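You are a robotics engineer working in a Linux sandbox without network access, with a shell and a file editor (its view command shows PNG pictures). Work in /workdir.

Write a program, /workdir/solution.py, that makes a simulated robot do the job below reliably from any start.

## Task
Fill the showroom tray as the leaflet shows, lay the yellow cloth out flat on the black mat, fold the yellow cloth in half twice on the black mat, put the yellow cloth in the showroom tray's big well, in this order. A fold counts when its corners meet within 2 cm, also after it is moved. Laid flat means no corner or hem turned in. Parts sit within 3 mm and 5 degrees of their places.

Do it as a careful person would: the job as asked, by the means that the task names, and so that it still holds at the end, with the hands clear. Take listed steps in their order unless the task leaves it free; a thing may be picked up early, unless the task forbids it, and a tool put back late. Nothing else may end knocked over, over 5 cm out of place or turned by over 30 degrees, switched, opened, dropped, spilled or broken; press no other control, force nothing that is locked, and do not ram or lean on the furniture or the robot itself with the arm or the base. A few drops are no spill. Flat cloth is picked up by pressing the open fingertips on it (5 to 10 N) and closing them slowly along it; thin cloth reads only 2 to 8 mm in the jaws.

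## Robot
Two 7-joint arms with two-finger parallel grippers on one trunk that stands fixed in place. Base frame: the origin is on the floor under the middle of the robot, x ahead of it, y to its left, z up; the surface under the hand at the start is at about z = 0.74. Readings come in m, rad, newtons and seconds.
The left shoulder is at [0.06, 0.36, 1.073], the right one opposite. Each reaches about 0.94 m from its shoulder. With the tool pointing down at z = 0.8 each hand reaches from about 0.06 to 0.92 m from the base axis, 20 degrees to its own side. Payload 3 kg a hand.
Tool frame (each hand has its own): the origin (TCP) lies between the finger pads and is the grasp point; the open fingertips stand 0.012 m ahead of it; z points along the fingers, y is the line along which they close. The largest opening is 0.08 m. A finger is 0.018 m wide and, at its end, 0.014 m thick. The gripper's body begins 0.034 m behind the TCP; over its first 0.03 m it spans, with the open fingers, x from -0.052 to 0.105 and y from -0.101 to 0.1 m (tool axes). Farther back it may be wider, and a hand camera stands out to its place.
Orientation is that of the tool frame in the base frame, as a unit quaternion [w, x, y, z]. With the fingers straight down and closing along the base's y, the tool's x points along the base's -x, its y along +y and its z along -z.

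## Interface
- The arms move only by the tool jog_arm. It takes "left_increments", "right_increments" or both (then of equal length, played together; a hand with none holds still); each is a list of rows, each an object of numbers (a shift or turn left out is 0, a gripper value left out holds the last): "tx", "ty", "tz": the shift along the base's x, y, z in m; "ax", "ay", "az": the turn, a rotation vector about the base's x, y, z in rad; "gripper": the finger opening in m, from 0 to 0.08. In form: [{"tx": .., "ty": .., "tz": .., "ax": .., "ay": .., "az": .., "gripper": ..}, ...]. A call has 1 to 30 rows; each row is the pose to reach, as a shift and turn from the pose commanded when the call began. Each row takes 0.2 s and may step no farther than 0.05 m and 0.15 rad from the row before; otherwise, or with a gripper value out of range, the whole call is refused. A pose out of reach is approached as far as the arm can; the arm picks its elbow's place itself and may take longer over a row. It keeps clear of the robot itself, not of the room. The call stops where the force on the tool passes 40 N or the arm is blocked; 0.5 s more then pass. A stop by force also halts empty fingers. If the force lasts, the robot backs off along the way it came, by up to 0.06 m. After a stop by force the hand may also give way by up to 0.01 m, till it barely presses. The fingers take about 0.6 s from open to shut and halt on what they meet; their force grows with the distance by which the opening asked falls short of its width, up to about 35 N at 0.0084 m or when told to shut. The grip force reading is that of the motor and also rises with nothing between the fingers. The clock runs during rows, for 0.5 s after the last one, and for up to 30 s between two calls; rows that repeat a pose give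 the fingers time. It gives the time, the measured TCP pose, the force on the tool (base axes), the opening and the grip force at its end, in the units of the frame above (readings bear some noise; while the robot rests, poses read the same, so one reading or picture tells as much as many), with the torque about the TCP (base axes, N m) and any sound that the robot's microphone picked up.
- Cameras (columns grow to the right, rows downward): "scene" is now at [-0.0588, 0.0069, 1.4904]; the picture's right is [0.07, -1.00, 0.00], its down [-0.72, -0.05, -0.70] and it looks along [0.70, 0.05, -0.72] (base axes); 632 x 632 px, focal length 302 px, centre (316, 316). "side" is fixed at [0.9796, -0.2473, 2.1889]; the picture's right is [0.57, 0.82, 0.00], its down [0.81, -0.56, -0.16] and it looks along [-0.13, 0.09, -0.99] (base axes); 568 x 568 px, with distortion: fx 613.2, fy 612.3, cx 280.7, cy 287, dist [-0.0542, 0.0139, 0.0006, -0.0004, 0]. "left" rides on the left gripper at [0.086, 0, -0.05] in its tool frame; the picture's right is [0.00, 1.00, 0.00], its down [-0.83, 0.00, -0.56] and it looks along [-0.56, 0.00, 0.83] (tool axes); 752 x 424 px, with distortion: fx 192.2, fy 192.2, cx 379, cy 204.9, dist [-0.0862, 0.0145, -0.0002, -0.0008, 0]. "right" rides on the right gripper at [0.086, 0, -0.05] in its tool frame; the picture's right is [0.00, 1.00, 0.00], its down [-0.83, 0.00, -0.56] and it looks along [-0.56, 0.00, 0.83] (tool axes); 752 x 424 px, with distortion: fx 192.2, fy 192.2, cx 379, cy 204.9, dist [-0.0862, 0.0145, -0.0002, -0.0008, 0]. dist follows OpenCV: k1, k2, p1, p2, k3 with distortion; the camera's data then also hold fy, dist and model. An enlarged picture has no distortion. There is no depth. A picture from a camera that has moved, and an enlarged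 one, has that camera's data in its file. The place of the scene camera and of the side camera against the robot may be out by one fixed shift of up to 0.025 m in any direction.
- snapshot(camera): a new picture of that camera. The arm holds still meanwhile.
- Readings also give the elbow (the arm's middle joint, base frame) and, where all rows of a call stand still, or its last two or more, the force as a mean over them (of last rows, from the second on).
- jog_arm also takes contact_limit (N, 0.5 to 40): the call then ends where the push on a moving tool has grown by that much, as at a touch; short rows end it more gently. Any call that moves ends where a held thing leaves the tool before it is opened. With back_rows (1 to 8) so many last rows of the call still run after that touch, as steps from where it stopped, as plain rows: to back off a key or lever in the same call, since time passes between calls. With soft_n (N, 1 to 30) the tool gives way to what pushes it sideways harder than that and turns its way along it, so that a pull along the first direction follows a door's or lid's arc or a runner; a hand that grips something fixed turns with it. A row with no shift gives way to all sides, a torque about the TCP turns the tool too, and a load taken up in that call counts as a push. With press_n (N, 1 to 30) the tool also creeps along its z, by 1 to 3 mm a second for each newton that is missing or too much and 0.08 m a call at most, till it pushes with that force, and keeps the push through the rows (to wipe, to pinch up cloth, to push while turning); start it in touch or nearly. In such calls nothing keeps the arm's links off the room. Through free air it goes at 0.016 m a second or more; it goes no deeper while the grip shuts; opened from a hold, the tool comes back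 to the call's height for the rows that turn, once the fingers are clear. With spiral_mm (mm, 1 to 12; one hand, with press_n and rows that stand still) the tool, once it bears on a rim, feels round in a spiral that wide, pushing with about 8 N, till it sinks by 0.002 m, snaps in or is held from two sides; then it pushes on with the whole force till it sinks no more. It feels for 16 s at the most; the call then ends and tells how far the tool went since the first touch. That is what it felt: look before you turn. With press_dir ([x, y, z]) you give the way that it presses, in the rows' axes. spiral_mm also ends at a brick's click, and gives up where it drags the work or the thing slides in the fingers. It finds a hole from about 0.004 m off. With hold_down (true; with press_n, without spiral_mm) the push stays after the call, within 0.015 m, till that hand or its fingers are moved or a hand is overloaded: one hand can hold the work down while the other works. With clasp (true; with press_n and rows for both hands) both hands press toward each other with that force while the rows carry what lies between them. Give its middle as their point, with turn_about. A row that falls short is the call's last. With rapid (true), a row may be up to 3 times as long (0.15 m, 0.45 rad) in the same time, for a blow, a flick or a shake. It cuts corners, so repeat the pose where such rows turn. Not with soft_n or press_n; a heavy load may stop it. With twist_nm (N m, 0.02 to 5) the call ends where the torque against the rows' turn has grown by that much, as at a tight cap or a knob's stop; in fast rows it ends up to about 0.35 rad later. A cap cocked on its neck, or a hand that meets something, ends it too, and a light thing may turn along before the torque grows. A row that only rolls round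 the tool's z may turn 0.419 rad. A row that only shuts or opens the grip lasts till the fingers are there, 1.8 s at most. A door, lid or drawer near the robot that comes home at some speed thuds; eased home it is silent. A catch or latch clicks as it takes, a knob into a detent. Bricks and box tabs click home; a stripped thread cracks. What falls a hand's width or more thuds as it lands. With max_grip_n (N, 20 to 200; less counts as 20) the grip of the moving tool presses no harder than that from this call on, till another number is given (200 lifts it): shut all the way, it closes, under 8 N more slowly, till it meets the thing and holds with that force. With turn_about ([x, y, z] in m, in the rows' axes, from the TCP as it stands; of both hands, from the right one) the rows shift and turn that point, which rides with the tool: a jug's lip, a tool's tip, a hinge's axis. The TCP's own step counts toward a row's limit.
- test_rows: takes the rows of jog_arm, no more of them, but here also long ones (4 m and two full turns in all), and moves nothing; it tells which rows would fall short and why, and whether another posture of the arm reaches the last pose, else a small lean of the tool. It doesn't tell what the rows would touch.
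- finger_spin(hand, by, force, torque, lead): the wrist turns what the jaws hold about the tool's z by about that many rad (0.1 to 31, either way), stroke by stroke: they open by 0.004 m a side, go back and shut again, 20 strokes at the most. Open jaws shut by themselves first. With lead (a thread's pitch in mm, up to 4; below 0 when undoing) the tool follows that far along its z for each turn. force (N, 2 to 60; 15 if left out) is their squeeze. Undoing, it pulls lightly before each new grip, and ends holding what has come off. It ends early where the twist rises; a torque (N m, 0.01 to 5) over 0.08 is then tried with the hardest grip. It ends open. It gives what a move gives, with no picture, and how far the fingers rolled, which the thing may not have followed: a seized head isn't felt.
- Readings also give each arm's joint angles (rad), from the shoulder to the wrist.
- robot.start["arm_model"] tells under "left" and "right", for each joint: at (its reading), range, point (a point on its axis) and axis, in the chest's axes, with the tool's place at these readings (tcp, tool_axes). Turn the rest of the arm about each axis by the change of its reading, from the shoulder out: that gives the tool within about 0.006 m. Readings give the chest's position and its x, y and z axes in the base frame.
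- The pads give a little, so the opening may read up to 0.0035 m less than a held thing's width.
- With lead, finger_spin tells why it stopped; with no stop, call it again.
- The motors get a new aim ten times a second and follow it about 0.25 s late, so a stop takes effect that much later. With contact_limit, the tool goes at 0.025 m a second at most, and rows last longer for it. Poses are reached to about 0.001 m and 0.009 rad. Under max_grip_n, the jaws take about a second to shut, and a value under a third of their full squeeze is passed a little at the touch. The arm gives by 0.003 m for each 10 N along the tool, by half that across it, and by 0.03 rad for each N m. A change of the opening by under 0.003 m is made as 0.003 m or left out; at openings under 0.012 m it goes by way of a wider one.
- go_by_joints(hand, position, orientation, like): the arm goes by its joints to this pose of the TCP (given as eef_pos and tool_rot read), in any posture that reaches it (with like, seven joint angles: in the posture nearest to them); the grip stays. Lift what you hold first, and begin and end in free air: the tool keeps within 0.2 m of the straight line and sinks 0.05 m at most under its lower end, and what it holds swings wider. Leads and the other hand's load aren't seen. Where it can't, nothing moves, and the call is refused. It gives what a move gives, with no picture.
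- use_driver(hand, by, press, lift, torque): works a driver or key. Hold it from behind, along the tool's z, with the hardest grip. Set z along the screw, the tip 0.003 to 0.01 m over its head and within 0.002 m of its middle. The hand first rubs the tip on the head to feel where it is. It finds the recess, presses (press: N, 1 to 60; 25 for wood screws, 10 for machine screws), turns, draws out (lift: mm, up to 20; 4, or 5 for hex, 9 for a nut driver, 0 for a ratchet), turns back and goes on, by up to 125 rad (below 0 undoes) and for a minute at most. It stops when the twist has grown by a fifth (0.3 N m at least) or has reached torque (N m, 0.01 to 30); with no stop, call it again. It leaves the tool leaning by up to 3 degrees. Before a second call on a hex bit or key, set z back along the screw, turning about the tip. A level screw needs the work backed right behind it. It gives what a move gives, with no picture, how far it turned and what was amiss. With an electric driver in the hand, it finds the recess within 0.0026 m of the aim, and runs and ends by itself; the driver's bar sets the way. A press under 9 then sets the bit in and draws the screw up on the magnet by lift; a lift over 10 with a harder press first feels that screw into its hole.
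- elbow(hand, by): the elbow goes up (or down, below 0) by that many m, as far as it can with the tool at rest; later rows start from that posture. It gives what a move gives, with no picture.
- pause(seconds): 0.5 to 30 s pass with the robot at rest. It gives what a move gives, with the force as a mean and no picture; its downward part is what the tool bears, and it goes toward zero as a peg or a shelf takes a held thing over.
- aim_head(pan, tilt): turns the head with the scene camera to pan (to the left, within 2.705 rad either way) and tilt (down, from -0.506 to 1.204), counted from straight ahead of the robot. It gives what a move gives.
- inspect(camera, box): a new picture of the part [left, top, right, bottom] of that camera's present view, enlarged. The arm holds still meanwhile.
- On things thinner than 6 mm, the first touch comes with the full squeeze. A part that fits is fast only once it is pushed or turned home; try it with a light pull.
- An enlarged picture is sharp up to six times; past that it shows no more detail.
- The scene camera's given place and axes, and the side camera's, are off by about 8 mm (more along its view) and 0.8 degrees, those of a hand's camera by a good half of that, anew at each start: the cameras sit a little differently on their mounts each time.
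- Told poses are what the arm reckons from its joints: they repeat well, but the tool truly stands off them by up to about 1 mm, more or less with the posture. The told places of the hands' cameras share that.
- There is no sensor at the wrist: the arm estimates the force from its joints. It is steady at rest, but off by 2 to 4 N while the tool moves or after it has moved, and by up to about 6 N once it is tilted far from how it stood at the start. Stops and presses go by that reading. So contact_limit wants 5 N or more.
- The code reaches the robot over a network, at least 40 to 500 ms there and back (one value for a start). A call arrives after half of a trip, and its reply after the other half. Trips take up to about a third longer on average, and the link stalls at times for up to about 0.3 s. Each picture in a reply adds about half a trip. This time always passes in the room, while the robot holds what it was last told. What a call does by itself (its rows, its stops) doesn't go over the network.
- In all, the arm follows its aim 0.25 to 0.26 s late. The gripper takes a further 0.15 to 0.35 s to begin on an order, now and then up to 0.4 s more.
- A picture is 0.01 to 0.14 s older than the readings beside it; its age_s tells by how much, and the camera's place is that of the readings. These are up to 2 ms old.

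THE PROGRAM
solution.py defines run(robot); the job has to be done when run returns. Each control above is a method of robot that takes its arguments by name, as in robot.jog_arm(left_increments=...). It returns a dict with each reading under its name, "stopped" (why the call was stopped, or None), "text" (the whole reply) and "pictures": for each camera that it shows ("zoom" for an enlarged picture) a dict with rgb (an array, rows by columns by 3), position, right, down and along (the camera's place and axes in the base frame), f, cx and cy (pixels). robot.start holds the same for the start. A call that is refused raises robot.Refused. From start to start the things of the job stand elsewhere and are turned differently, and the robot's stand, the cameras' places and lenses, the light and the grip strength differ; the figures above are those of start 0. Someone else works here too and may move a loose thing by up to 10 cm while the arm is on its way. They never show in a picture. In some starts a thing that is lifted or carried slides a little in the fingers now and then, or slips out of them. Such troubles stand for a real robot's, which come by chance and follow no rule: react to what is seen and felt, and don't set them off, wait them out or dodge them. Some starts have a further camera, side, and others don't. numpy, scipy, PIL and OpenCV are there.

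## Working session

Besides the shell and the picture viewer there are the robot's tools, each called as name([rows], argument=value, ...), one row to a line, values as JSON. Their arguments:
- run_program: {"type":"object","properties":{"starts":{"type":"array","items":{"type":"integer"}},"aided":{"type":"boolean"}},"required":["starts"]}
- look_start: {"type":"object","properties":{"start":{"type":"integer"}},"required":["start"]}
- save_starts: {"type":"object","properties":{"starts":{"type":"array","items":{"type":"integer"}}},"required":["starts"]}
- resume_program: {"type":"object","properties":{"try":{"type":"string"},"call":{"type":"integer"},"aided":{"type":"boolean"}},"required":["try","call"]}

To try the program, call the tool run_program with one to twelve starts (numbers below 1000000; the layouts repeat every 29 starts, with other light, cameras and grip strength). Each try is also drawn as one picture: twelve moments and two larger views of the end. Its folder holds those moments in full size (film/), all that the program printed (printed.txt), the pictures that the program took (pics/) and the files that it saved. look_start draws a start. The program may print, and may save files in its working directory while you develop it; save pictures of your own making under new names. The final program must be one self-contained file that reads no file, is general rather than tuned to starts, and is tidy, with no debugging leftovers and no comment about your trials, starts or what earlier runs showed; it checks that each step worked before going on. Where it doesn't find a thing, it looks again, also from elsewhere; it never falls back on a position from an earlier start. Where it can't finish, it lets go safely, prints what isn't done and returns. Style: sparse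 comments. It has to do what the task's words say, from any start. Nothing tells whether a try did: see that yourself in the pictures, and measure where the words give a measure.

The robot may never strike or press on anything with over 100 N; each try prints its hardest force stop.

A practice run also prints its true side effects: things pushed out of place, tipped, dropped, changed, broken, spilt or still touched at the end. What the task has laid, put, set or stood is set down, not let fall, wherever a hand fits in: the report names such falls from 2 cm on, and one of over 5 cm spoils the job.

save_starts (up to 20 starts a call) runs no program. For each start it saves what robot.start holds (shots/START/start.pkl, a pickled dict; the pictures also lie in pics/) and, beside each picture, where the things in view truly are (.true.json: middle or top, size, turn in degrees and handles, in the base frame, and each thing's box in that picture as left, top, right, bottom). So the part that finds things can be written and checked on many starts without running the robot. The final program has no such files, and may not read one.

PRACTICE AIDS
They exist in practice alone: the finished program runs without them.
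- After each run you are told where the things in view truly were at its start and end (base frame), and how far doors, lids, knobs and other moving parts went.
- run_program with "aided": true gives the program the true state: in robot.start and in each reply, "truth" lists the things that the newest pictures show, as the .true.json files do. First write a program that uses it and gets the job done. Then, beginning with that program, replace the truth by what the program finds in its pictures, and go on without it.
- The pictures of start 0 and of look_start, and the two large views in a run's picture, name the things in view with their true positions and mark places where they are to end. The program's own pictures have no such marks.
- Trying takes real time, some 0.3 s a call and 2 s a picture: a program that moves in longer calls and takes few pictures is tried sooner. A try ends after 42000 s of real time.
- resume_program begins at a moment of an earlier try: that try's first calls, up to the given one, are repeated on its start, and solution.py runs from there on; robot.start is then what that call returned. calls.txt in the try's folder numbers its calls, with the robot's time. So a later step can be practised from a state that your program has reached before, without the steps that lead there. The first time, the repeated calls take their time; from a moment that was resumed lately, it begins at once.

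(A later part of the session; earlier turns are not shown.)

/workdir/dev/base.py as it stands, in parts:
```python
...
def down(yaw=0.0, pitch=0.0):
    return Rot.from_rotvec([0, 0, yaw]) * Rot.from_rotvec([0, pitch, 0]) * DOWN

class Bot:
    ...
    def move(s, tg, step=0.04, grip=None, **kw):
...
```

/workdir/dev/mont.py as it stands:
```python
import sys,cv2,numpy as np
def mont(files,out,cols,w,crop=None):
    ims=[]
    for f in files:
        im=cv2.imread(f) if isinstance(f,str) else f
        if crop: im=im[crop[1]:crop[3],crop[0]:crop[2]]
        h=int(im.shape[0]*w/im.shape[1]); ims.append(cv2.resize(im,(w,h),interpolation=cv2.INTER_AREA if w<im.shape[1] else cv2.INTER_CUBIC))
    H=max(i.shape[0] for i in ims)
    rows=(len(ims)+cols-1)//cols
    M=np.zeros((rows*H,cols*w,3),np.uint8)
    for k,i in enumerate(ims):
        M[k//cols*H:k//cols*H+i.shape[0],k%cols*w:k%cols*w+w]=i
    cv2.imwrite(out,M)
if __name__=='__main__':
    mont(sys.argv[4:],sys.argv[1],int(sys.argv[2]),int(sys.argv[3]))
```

View /workdir/tmp/m1.png

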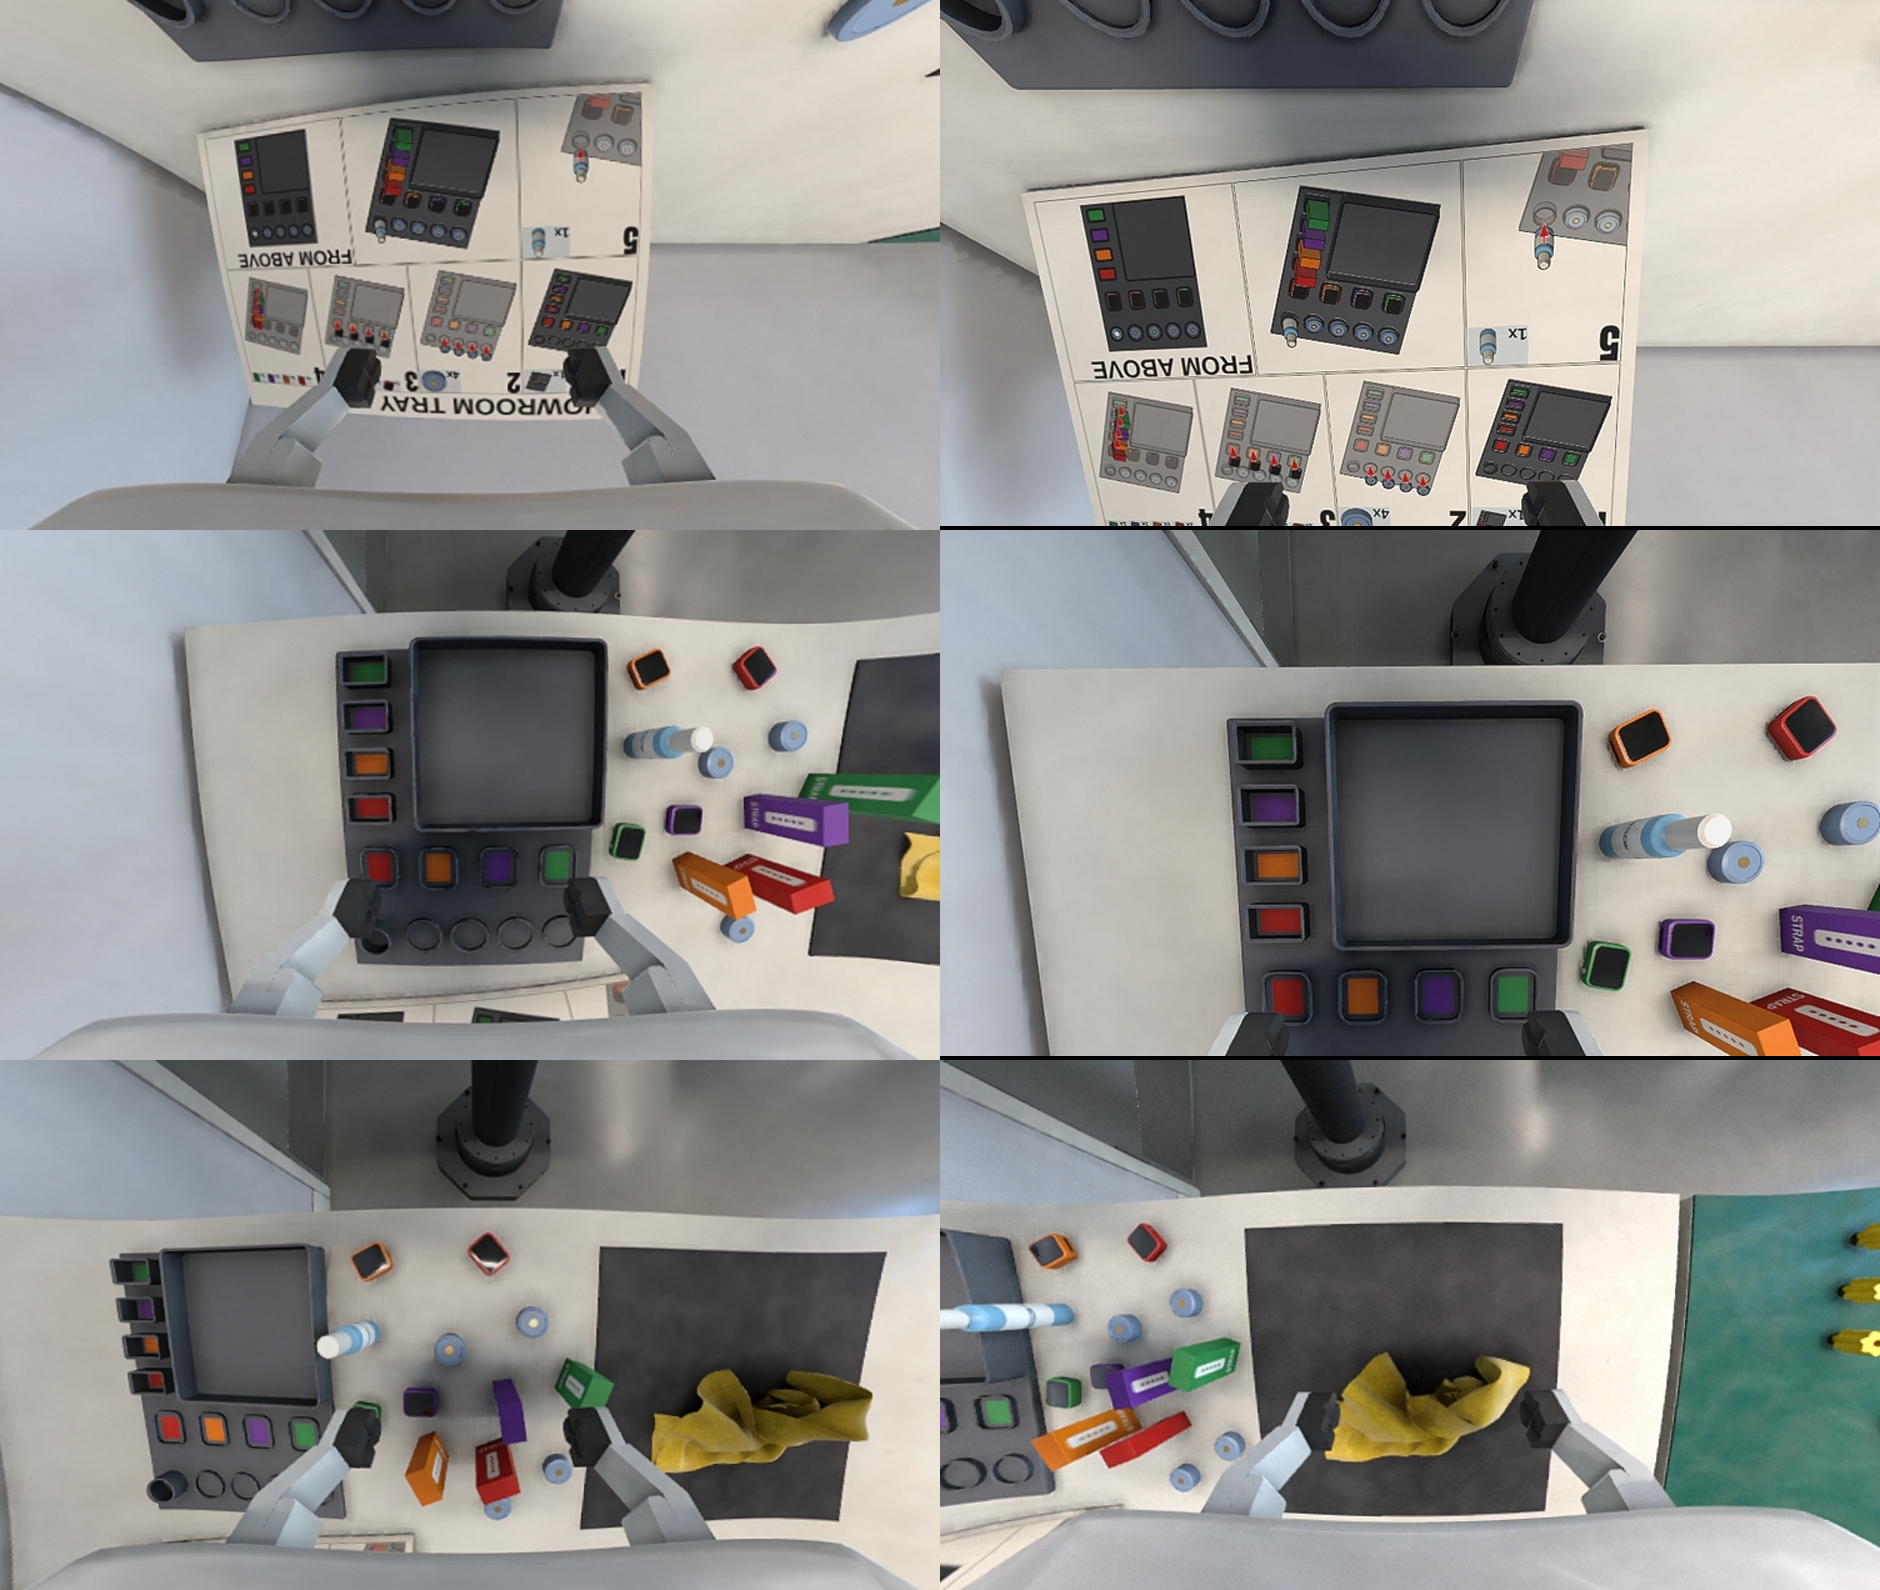

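View /workdir/tmp/m2.png

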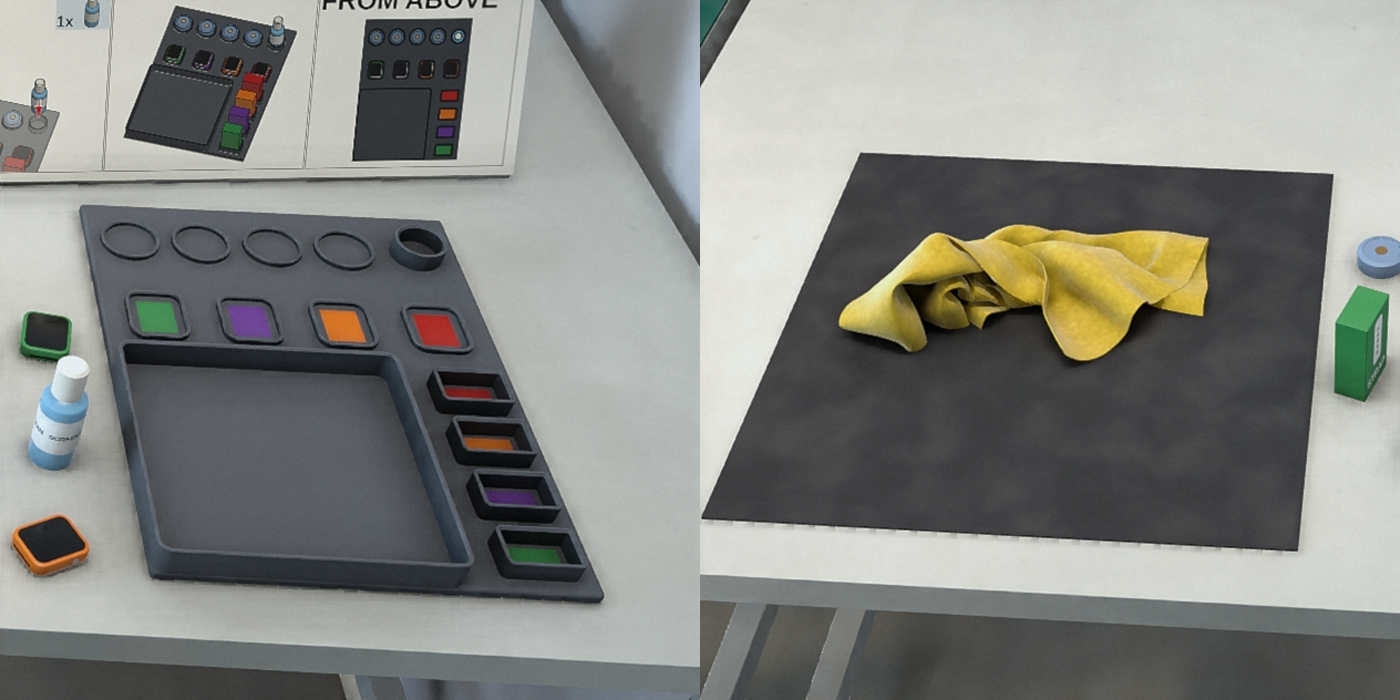

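```bash
cd /workdir; cat dev/base.py > solution.py; cat >> solution.py <<'E'

def px(pic, p):
    v = np.array(p) - pic['position']
    x, y, z = v @ pic['right'], v @ pic['down'], v @ pic['along']
    x, y = x / z, y / z
    if 'dist' in pic:
        k1, k2, p1, p2, k3 = pic['dist']; r2 = x * x + y * y
        f = 1 + k1 * r2 + k2 * r2 * r2
        x, y = x * f + 2 * p1 * x * y + p2 * (r2 + 2 * x * x), y * f + p1 * (r2 + 2 * y * y) + 2 * p2 * x * y
    return pic['cx'] + pic['f'] * x, pic['cy'] + pic.get('fy', pic['f']) * y

def run(robot):
    b = Bot(robot)
    r = b.move({'right': ([0.95, -0.33, 0.90], down(0, -0.45))})
    robot.snapshot(camera='right')
    for box in ([280, 60, 420, 200], [170, 60, 310, 200], [400, 40, 540, 180], [180, 180, 380, 330], [340, 180, 540, 330]):
        r = robot.inspect(camera='right', box=box); print(r['text'])
    r = b.move({'right': ([0.75, -0.33, 0.95], down(0, 0))})
    r = b.move({'right': ([0.68, -0.12, 0.87], down(0, 0.3))})
    pic = robot.snapshot(camera='right')['pictures']['right']
    for p in ([0.747, -0.205, 0.745], [0.725, -0.14, 0.745], [0.568, -0.189, 0.745], [0.561, -0.063, 0.745], [0.663, -0.105, 0.746], [0.645, -0.198, 0.78]):
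        u, v = px(pic, p)
        r = robot.inspect(camera='right', box=[int(u - 60), int(v - 35), int(u + 60), int(v + 35)]); print(r['text'])
    r = b.move({'right': ([0.45, -0.55, 1.05], down(0, 0)), 'left': ([0.45, 0.55, 1.05], down(0, 0))})
    robot.inspect(camera='scene', box=[305, 275, 405, 375])
    pic = robot.snapshot(camera='side')['pictures']['side']
    robot.inspect(camera='side', box=[190, 185, 345, 320])
    robot.inspect(camera='side', box=[160, 340, 350, 530])
E
```

```text
(no output)
```

run_program(starts=[0])

```text
start 0: the program ran to its end; ended at 17 s after 21 calls; force stops 0; side effects: none; picture: runs/004_start0/film.png
truly, at the start (base frame, m): small cleaner bottle middle [0.645, -0.198, 0.78], turned -129.0 degrees; round watch charger middle [0.862, -0.05, 0.746], turned 97.0 degrees; green watch head middle [0.747, -0.205, 0.745], turned -100.0 degrees; green strap pack middle [0.697, 0.03, 0.772], turned -19.0 degrees; round watch charger middle [0.663, -0.105, 0.746], turned -9.0 degrees; purple watch head middle [0.725, -0.14, 0.745], turned -1.0 degrees; purple strap pack middle [0.719, -0.044, 0.772], turned -171.0 degrees; round watch charger middle [0.812, 0.021, 0.746], turned 145.0 degrees; orange watch head middle [0.568, -0.189, 0.745], turned -154.0 degrees; orange strap pack middle [0.785, -0.127, 0.772], turned -156.0 degrees; round watch charger middle [0.634, -0.016, 0.746], turned -162.0 degrees; red watch head middle [0.561, -0.063, 0.745], turned 131.0 degrees; red strap pack middle [0.787, -0.056, 0.772], turned -68.0 degrees; yellow cloth middle [0.757, 0.263, 0.759], its own corners [[0.731, 0.367, 0.743], [0.724, 0.287, 0.743], [0.747, 0.14, 0.743], [0.69, 0.222, 0.756]], 25%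 lying open; black mat top [0.73, 0.24, 0.742], turned -90.0 degrees; showroom tray's big well top [0.638, -0.335, 0.748], turned -90.0 degrees
truly, at the end (base frame, m): small cleaner bottle middle [0.645, -0.198, 0.78], turned -129.0 degrees; round watch charger middle [0.862, -0.05, 0.746], turned 97.0 degrees; green watch head middle [0.747, -0.205, 0.745], turned -100.0 degrees; green strap pack middle [0.697, 0.03, 0.772], turned -19.0 degrees; round watch charger middle [0.663, -0.105, 0.746], turned -9.0 degrees; purple watch head middle [0.725, -0.14, 0.745], turned -1.0 degrees; purple strap pack middle [0.719, -0.044, 0.772], turned -171.0 degrees; round watch charger middle [0.812, 0.021, 0.746], turned 145.0 degrees; orange watch head middle [0.568, -0.189, 0.745], turned -154.0 degrees; orange strap pack middle [0.785, -0.127, 0.772], turned -156.0 degrees; round watch charger middle [0.634, -0.016, 0.746], turned -162.0 degrees; red watch head middle [0.561, -0.063, 0.745], turned 131.0 degrees; red strap pack middle [0.787, -0.056, 0.772], turned -68.0 degrees; yellow cloth middle [0.757, 0.263, 0.759], its own corners [[0.731, 0.367, 0.743], [0.724, 0.287, 0.743], [0.747, 0.14, 0.743], [0.69, 0.222, 0.756]], 25% lying open; black mat top [0.73, 0.24, 0.742], turned -90.0 degrees; showroom tray's big well top [0.638, -0.335, 0.748], turned -90.0 degrees
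2.80 times; it has an f, cx and cy of its own
2.64 times; it has an f, cx and cy of its own
2.62 times; it has an f, cx and cy of its own
2.51 times; it has an f, cx and cy of its own
2.56 times; it has an f, cx and cy of its own
5.58 times; it has an f, cx and cy of its own
5.83 times; it has an f, cx and cy of its own
5.16 times; it has an f, cx and cy of its own
5.09 times; it has an f, cx and cy of its own
5.91 times; it has an f, cx and cy of its own
5.68 times; it has an f, cx and cy of its own
```

```bash
cd /workdir; P=runs/004_start0/pics; ls $P/*zoom.png; F=($(ls $P/*zoom.png)); python3 - <<E
import cv2,sys
sys.path.insert(0,'dev')
from mont import mont
F="${F[@]}".split()
mont([cv2.rotate(cv2.imread(f),cv2.ROTATE_180) for f in F[:5]],'tmp/m1.png',2,900)
mont(F[5:11],'tmp/m2.png',3,620)
mont(F[11:],'tmp/m3.png',3,620)
E
```

```text
runs/004_start0/pics/003_zoom.png
runs/004_start0/pics/004_zoom.png
runs/004_start0/pics/005_zoom.png
runs/004_start0/pics/006_zoom.png
runs/004_start0/pics/007_zoom.png
runs/004_start0/pics/012_zoom.png
runs/004_start0/pics/014_zoom.png
runs/004_start0/pics/015_zoom.png
runs/004_start0/pics/016_zoom.png
runs/004_start0/pics/017_zoom.png
runs/004_start0/pics/018_zoom.png
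runs/004_start0/pics/021_zoom.png
runs/004_start0/pics/023_zoom.png
runs/004_start0/pics/024_zoom.png
```

View /workdir/tmp/m1.png

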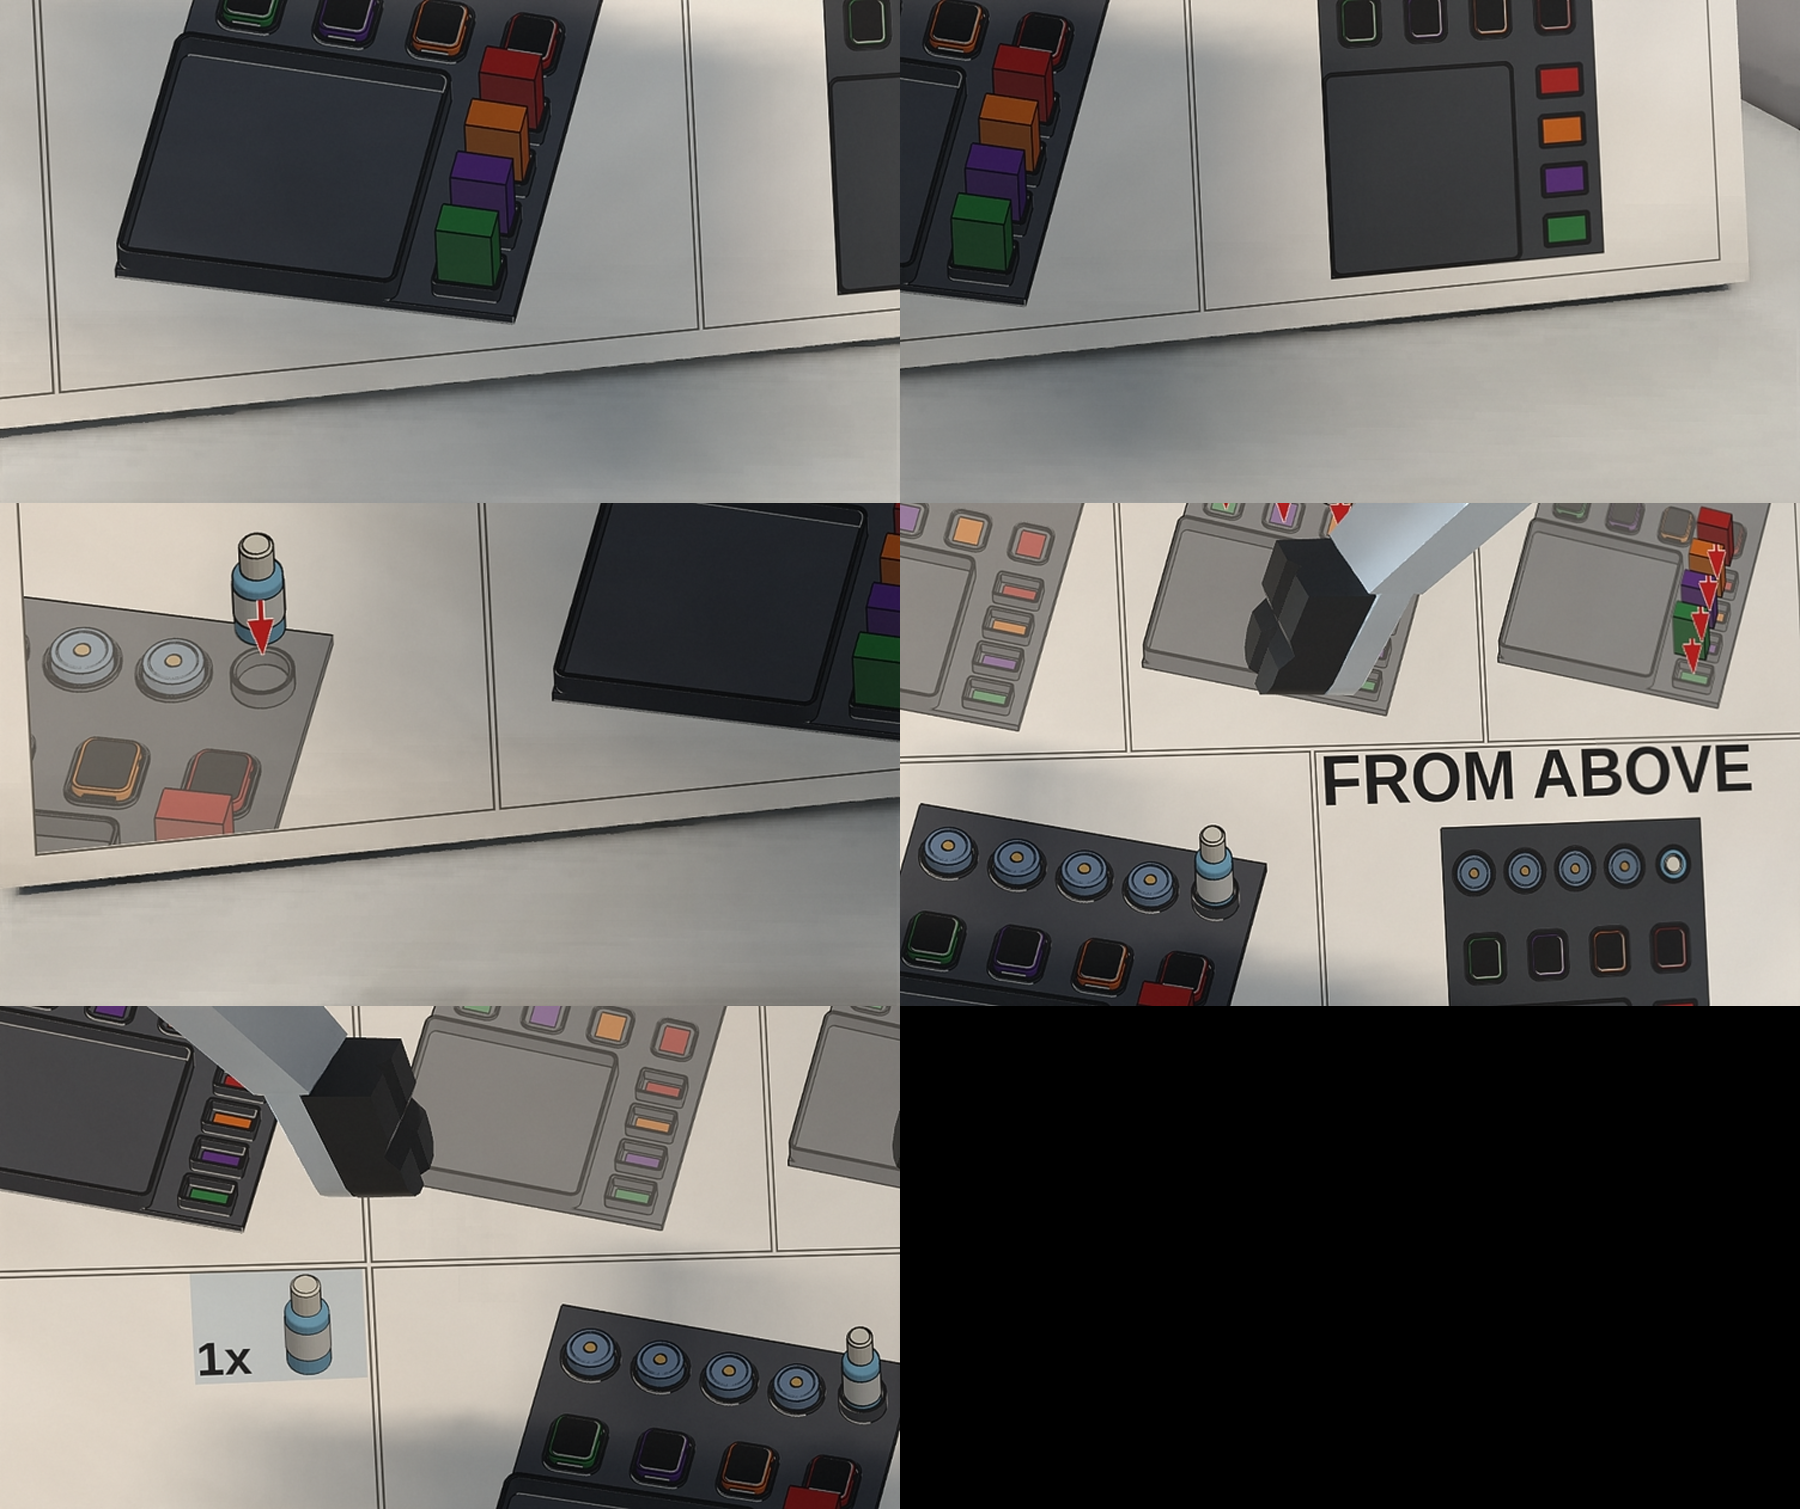

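View /workdir/tmp/m2.png

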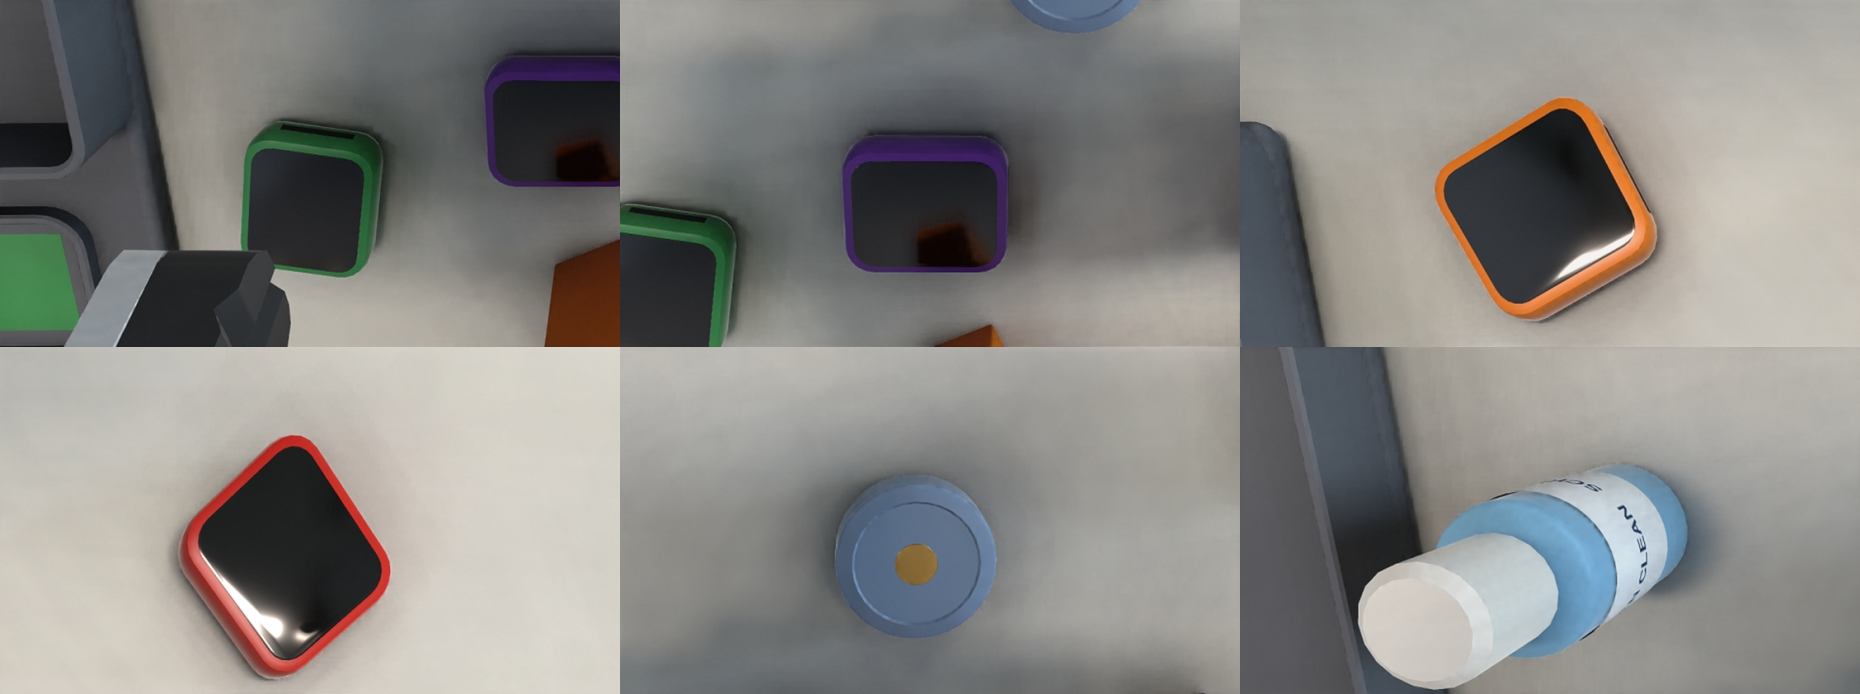

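View /workdir/tmp/m3.png

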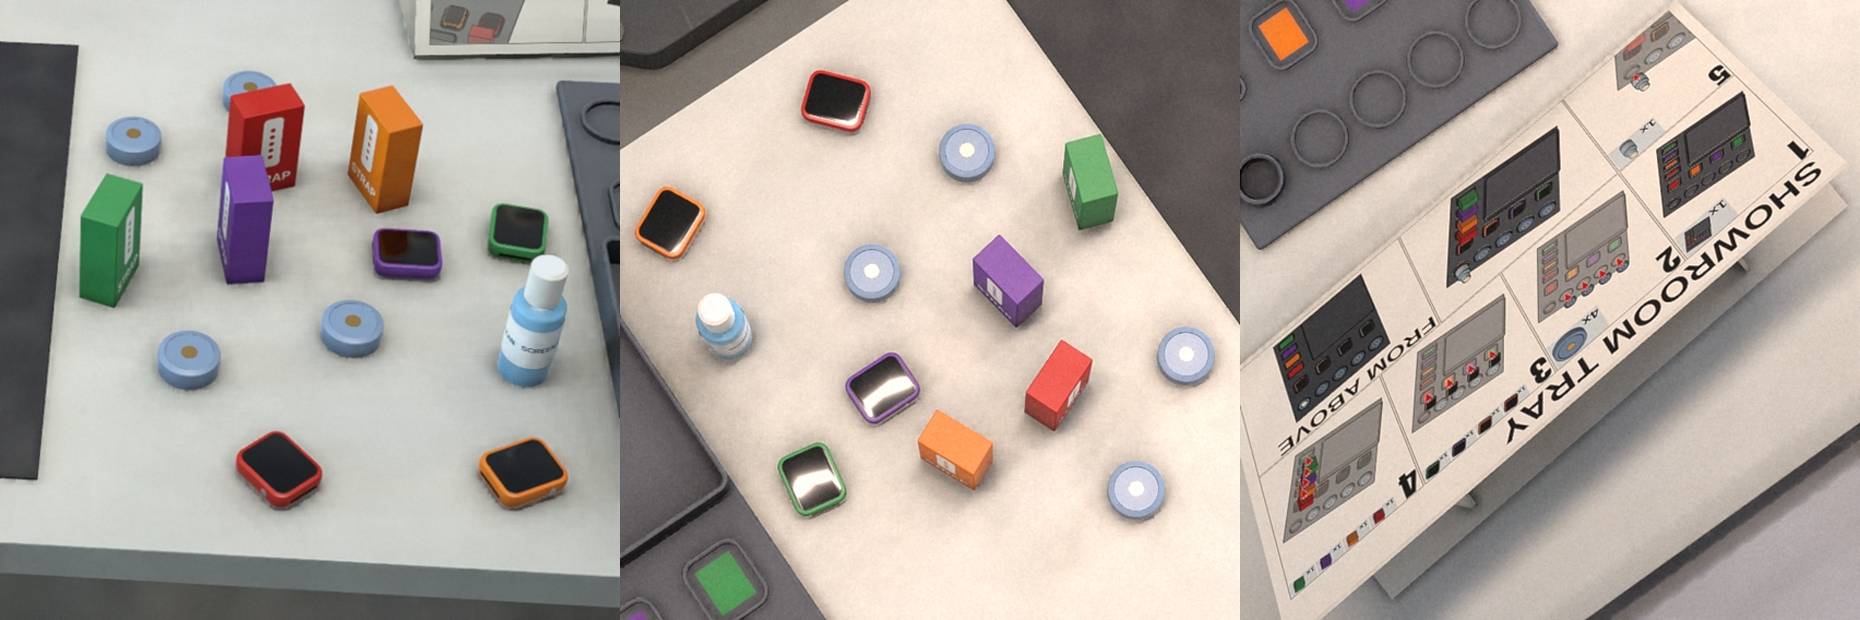

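```bash
cd /workdir; cat >> dev/base.py <<'E'
    def rows(s, rows, **kw):
        s.last = s.r.jog_arm(**{h + '_increments': r for h, r in rows.items()}, **kw)
        return s.last
    def say(s, tag, h):
        l = s.last
        print(tag, l['time_s'], l[h + '_eef_pos'], 'F', l[h + '_ft_force'], 'w', l[h + '_grip_width'], 'g', l[h + '_grasp_force'], l['stopped'])

def px(pic, p):
    v = np.array(p) - pic['position']
    x, y, z = v @ pic['right'], v @ pic['down'], v @ pic['along']
    x, y = x / z, y / z
    if 'dist' in pic:
        k1, k2, p1, p2, k3 = pic['dist']; r2 = x * x + y * y
        f = 1 + k1 * r2 + k2 * r2 * r2
        x, y = x * f + 2 * p1 * x * y + p2 * (r2 + 2 * x * x), y * f + p1 * (r2 + 2 * y * y) + 2 * p2 * x * y
    return pic['cx'] + pic['f'] * x, pic['cy'] + pic.get('fy', pic['f']) * y

def cloth(r):
    for t in r.get('truth', []):
        if t['name'] == 'yellow cloth': return t

def zoom(robot, cam, p, half):
    pic = robot.start['pictures'][cam]
    u, v = px(pic, p)
    d = np.linalg.norm(np.array(p) - pic['position'])
    k = half / d * pic['f']
    n = pic['rgb'].shape[0]
    r = robot.inspect(camera=cam, box=[max(0, int(u - k)), max(0, int(v - k)), min(n, int(u + k)), min(n, int(v + k))])
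    return r
E
cat dev/base.py > solution.py; cat >> solution.py <<'E'

def run(robot):
    b = Bot(robot)
    print(type(robot.start['truth']))
    c = cloth(robot.start); print(c)
    A = np.array(c['own_corners'][2]); ctr = np.array(c['centre'])
    d = (ctr - A)[:2]; d /= np.linalg.norm(d)
    g = A[:2] + d * 0.02
    b.move({'right': ([0.5, -0.3, 1.0], down(0, 0)), 'left': ([g[0], g[1], 0.88], down(0, 0))}, grip=0.05)
    robot.snapshot(camera='left')
    robot.inspect(camera='left', box=[230, 60, 600, 270])
    b.move({'left': ([g[0], g[1], 0.80], down(0, 0))})
    b.move({'left': ([g[0], g[1], 0.76], down(0, 0))}, step=0.01); b.say('above', 'left')
    b.rows({'left': [{}] * 6}, press_n=7); b.say('press', 'left')
    robot.snapshot(camera='left')
    b.rows({'left': [{'gripper': float(w)} for w in np.linspace(0.045, 0, 10)] + [{}] * 3}, press_n=7); b.say('closed', 'left'); print(b.last['text'])
    robot.snapshot(camera='left')
    b.move({'left': ([g[0], g[1], 0.85], down(0, 0))}, step=0.02); b.say('lift', 'left')
    print(cloth(robot.snapshot(camera='left')))
    b.move({'left': ([0.73, 0.24, 1.2], down(0, 0))}, step=0.03); b.say('lift', 'left')
    robot.pause(seconds=1.5)
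    print(cloth(robot.snapshot(camera='left')))
    print(cloth(zoom(robot, 'scene', [0.73, 0.24, 0.98], 0.3)))
    b.move({'right': ([0.62, -0.15, 1.0], Rot.from_rotvec([0, 0, 1.57]) * down(0, -0.9))})
    robot.snapshot(camera='right')
    robot.inspect(camera='right', box=[180, 0, 580, 300])
E
```

```text
(no output)
```

run_program(starts=[0], aided=true)

```text
start 0: the program ran to its end; ended at 25 s after 18 calls; force stops 0; side effects: sh cloth is still touched; picture: runs/005_start0/film.png
truly, at the start (base frame, m): small cleaner bottle middle [0.645, -0.198, 0.78], turned -129.0 degrees; round watch charger middle [0.862, -0.05, 0.746], turned 97.0 degrees; green watch head middle [0.747, -0.205, 0.745], turned -100.0 degrees; green strap pack middle [0.697, 0.03, 0.772], turned -19.0 degrees; round watch charger middle [0.663, -0.105, 0.746], turned -9.0 degrees; purple watch head middle [0.725, -0.14, 0.745], turned -1.0 degrees; purple strap pack middle [0.719, -0.044, 0.772], turned -171.0 degrees; round watch charger middle [0.812, 0.021, 0.746], turned 145.0 degrees; orange watch head middle [0.568, -0.189, 0.745], turned -154.0 degrees; orange strap pack middle [0.785, -0.127, 0.772], turned -156.0 degrees; round watch charger middle [0.634, -0.016, 0.746], turned -162.0 degrees; red watch head middle [0.561, -0.063, 0.745], turned 131.0 degrees; red strap pack middle [0.787, -0.056, 0.772], turned -68.0 degrees; yellow cloth middle [0.757, 0.263, 0.759], its own corners [[0.731, 0.367, 0.743], [0.724, 0.287, 0.743], [0.747, 0.14, 0.743], [0.69, 0.222, 0.756]], 25% lying open; black mat top [0.73, 0.24, 0.742], turned -90.0 degrees; showroom tray's big well top [0.638, -0.335, 0.748], turned -90.0 degrees
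truly, at the end (base frame, m): small cleaner bottle middle [0.645, -0.198, 0.78], turned -129.0 degrees; round watch charger middle [0.862, -0.05, 0.746], turned 97.0 degrees; green watch head middle [0.747, -0.205, 0.745], turned -100.0 degrees; green strap pack middle [0.697, 0.03, 0.772], turned -19.0 degrees; round watch charger middle [0.663, -0.105, 0.746], turned -9.0 degrees; purple watch head middle [0.725, -0.14, 0.745], turned -1.0 degrees; purple strap pack middle [0.719, -0.044, 0.772], turned -171.0 degrees; round watch charger middle [0.812, 0.021, 0.746], turned 145.0 degrees; orange watch head middle [0.568, -0.189, 0.745], turned -154.0 degrees; orange strap pack middle [0.785, -0.127, 0.772], turned -156.0 degrees; round watch charger middle [0.634, -0.016, 0.746], turned -162.0 degrees; red watch head middle [0.561, -0.063, 0.745], turned 131.0 degrees; red strap pack middle [0.787, -0.056, 0.772], turned -68.0 degrees; yellow cloth middle [0.744, 0.243, 1.06], its own corners [[0.7, 0.242, 0.906], [0.724, 0.259, 0.943], [0.732, 0.239, 1.187], [0.706, 0.229, 1.098]], 9% lying open; black mat top [0.73, 0.24, 0.742], turned -90.0 degrees; showroom tray's big well top [0.638, -0.335, 0.748], turned -90.0 degrees
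s 'list'>
{'name': 'yellow cloth', 'centre': [0.757, 0.263, 0.759], 'corners': [[0.731, 0.367, 0.743], [0.71, 0.378, 0.753], [0.747, 0.14, 0.743], [0.825, 0.144, 0.744]], 'top_z': 0.806, 'own_corners': [[0.731, 0.367, 0.743], [0.724, 0.287, 0.743], [0.747, 0.14, 0.743], [0.69, 0.222, 0.756]], 'lies_open': 0.25}
above 5.4 [0.7485, 0.1599, 0.7589] F [0.5, -1.3, 1.2] w 0.05 g 0.1 None
press 7.3 [0.7494, 0.1595, 0.7566] F [-1.2, -0.8, 6.3] w 0.05 g 0.0 None
closed 13.1 [0.7494, 0.16, 0.7563] F [-0.9, 0.0, 7.0] w 0.0022 g 35.1 None
time_s: 13.1
left_eef_pos: [0.7494, 0.16, 0.7563]
left_tool_rot: [0.002, -0.002, 1.0, 0.001]
left_ft_force: [-0.9, 0.0, 7.0]
left_mean force: [-0.59, 0.32, 6.94]
left_ft_torque: [0.09, -0.05, -0.05]
left_grip_width: 0.0022
left_grasp_force: 35.1
left_joint angles: [0.237, 0.962, 0.056, 1.426, -0.072, 0.754, 0.325]
left_elbow: [0.3569, 0.283, 1.1859]
right_eef_pos: [0.4996, -0.2998, 1.0005]
right_tool_rot: [0.0, -0.001, 1.0, 0.0]
right_ft_force: [-0.1, 1.6, -0.9]
right_mean force: [-0.02, 1.6, -0.91]
right_ft_torque: [-0.21, -0.02, 0.14]
right_grip_width: 0.05
right_grasp_force: 0.0
right_joint angles: [0.093, -0.215, 0.044, 2.506, 0.012, 0.85, 0.126]
right_elbow: [0.073, -0.355, 1.399]
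left joints allow a turn about the tool's z of: [4.363, -2.094]
chest position: [-0.0002, -0.0001, 1.0731]
chest axes: [[1.0, 0.0, 0.0002], [0.0, 1.0, 0.0], [-0.0002, 0.0, 1.0]]
head pan, tilt: [0.065, 0.799]
lift 15.1 [0.7469, 0.1599, 0.846] F [-0.2, -0.3, -0.6] w 0.0019 g 35.3 None
{'name': 'yellow cloth', 'centre': [0.76, 0.236, 0.775], 'corners': [[0.731, 0.367, 0.743], [0.698, 0.164, 0.772], [0.808, 0.122, 0.836], [0.742, 0.356, 0.754]], 'top_z': 0.85, 'own_corners': [[0.731, 0.367, 0.743], [0.722, 0.286, 0.743], [0.748, 0.159, 0.833], [0.69, 0.173, 0.769]], 'lies_open': 0.23}
lift 18.7 [0.7306, 0.2402, 1.2008] F [0.5, -0.6, 0.4] w 0.0019 g 35.2 None
{'name': 'yellow cloth', 'centre': [0.744, 0.244, 1.06], 'corners': [[0.761, 0.316, 0.938], [0.699, 0.243, 0.906], [0.741, 0.191, 1.094], [0.788, 0.202, 1.168]], 'top_z': 1.202, 'own_corners': [[0.699, 0.243, 0.906], [0.724, 0.26, 0.944], [0.732, 0.239, 1.187], [0.707, 0.23, 1.098]], 'lies_open': 0.09}
{'name': 'yellow cloth', 'centre': [0.744, 0.244, 1.06], 'corners': [[0.76, 0.317, 0.938], [0.699, 0.244, 0.906], [0.741, 0.192, 1.094], [0.788, 0.202, 1.167]], 'top_z': 1.202, 'own_corners': [[0.699, 0.244, 0.906], [0.723, 0.261, 0.944], [0.732, 0.239, 1.187], [0.706, 0.23, 1.098]], 'lies_open': 0.09}
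```

```bash
cd /workdir; R=$(ls -d runs/* | tail -1); cat $R/printed.txt; python3 dev/mont.py tmp/m1.png 3 630 $(ls $R/pics/*.png | grep -v 000_)
```

```text
<class 'list'>
{'name': 'yellow cloth', 'centre': [0.757, 0.263, 0.759], 'corners': [[0.731, 0.367, 0.743], [0.71, 0.378, 0.753], [0.747, 0.14, 0.743], [0.825, 0.144, 0.744]], 'top_z': 0.806, 'own_corners': [[0.731, 0.367, 0.743], [0.724, 0.287, 0.743], [0.747, 0.14, 0.743], [0.69, 0.222, 0.756]], 'lies_open': 0.25}
above 5.4 [0.7485, 0.1599, 0.7589] F [0.5, -1.3, 1.2] w 0.05 g 0.1 None
press 7.3 [0.7494, 0.1595, 0.7566] F [-1.2, -0.8, 6.3] w 0.05 g 0.0 None
closed 13.1 [0.7494, 0.16, 0.7563] F [-0.9, 0.0, 7.0] w 0.0022 g 35.1 None
time_s: 13.1
left_eef_pos: [0.7494, 0.16, 0.7563]
left_tool_rot: [0.002, -0.002, 1.0, 0.001]
left_ft_force: [-0.9, 0.0, 7.0]
left_mean force: [-0.59, 0.32, 6.94]
left_ft_torque: [0.09, -0.05, -0.05]
left_grip_width: 0.0022
left_grasp_force: 35.1
left_joint angles: [0.237, 0.962, 0.056, 1.426, -0.072, 0.754, 0.325]
left_elbow: [0.3569, 0.283, 1.1859]
right_eef_pos: [0.4996, -0.2998, 1.0005]
right_tool_rot: [0.0, -0.001, 1.0, 0.0]
right_ft_force: [-0.1, 1.6, -0.9]
right_mean force: [-0.02, 1.6, -0.91]
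right_ft_torque: [-0.21, -0.02, 0.14]
right_grip_width: 0.05
right_grasp_force: 0.0
right_joint angles: [0.093, -0.215, 0.044, 2.506, 0.012, 0.85, 0.126]
right_elbow: [0.073, -0.355, 1.399]
left joints allow a turn about the tool's z of: [4.363, -2.094]
chest position: [-0.0002, -0.0001, 1.0731]
chest axes: [[1.0, 0.0, 0.0002], [0.0, 1.0, 0.0], [-0.0002, 0.0, 1.0]]
head pan, tilt: [0.065, 0.799]
lift 15.1 [0.7469, 0.1599, 0.846] F [-0.2, -0.3, -0.6] w 0.0019 g 35.3 None
{'name': 'yellow cloth', 'centre': [0.76, 0.236, 0.775], 'corners': [[0.731, 0.367, 0.743], [0.698, 0.164, 0.772], [0.808, 0.122, 0.836], [0.742, 0.356, 0.754]], 'top_z': 0.85, 'own_corners': [[0.731, 0.367, 0.743], [0.722, 0.286, 0.743], [0.748, 0.159, 0.833], [0.69, 0.173, 0.769]], 'lies_open': 0.23}
lift 18.7 [0.7306, 0.2402, 1.2008] F [0.5, -0.6, 0.4] w 0.0019 g 35.2 None
{'name': 'yellow cloth', 'centre': [0.744, 0.244, 1.06], 'corners': [[0.761, 0.316, 0.938], [0.699, 0.243, 0.906], [0.741, 0.191, 1.094], [0.788, 0.202, 1.168]], 'top_z': 1.202, 'own_corners': [[0.699, 0.243, 0.906], [0.724, 0.26, 0.944], [0.732, 0.239, 1.187], [0.707, 0.23, 1.098]], 'lies_open': 0.09}
{'name': 'yellow cloth', 'centre': [0.744, 0.244, 1.06], 'corners': [[0.76, 0.317, 0.938], [0.699, 0.244, 0.906], [0.741, 0.192, 1.094], [0.788, 0.202, 1.167]], 'top_z': 1.202, 'own_corners': [[0.699, 0.244, 0.906], [0.723, 0.261, 0.944], [0.732, 0.239, 1.187], [0.706, 0.23, 1.098]], 'lies_open': 0.09}
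```

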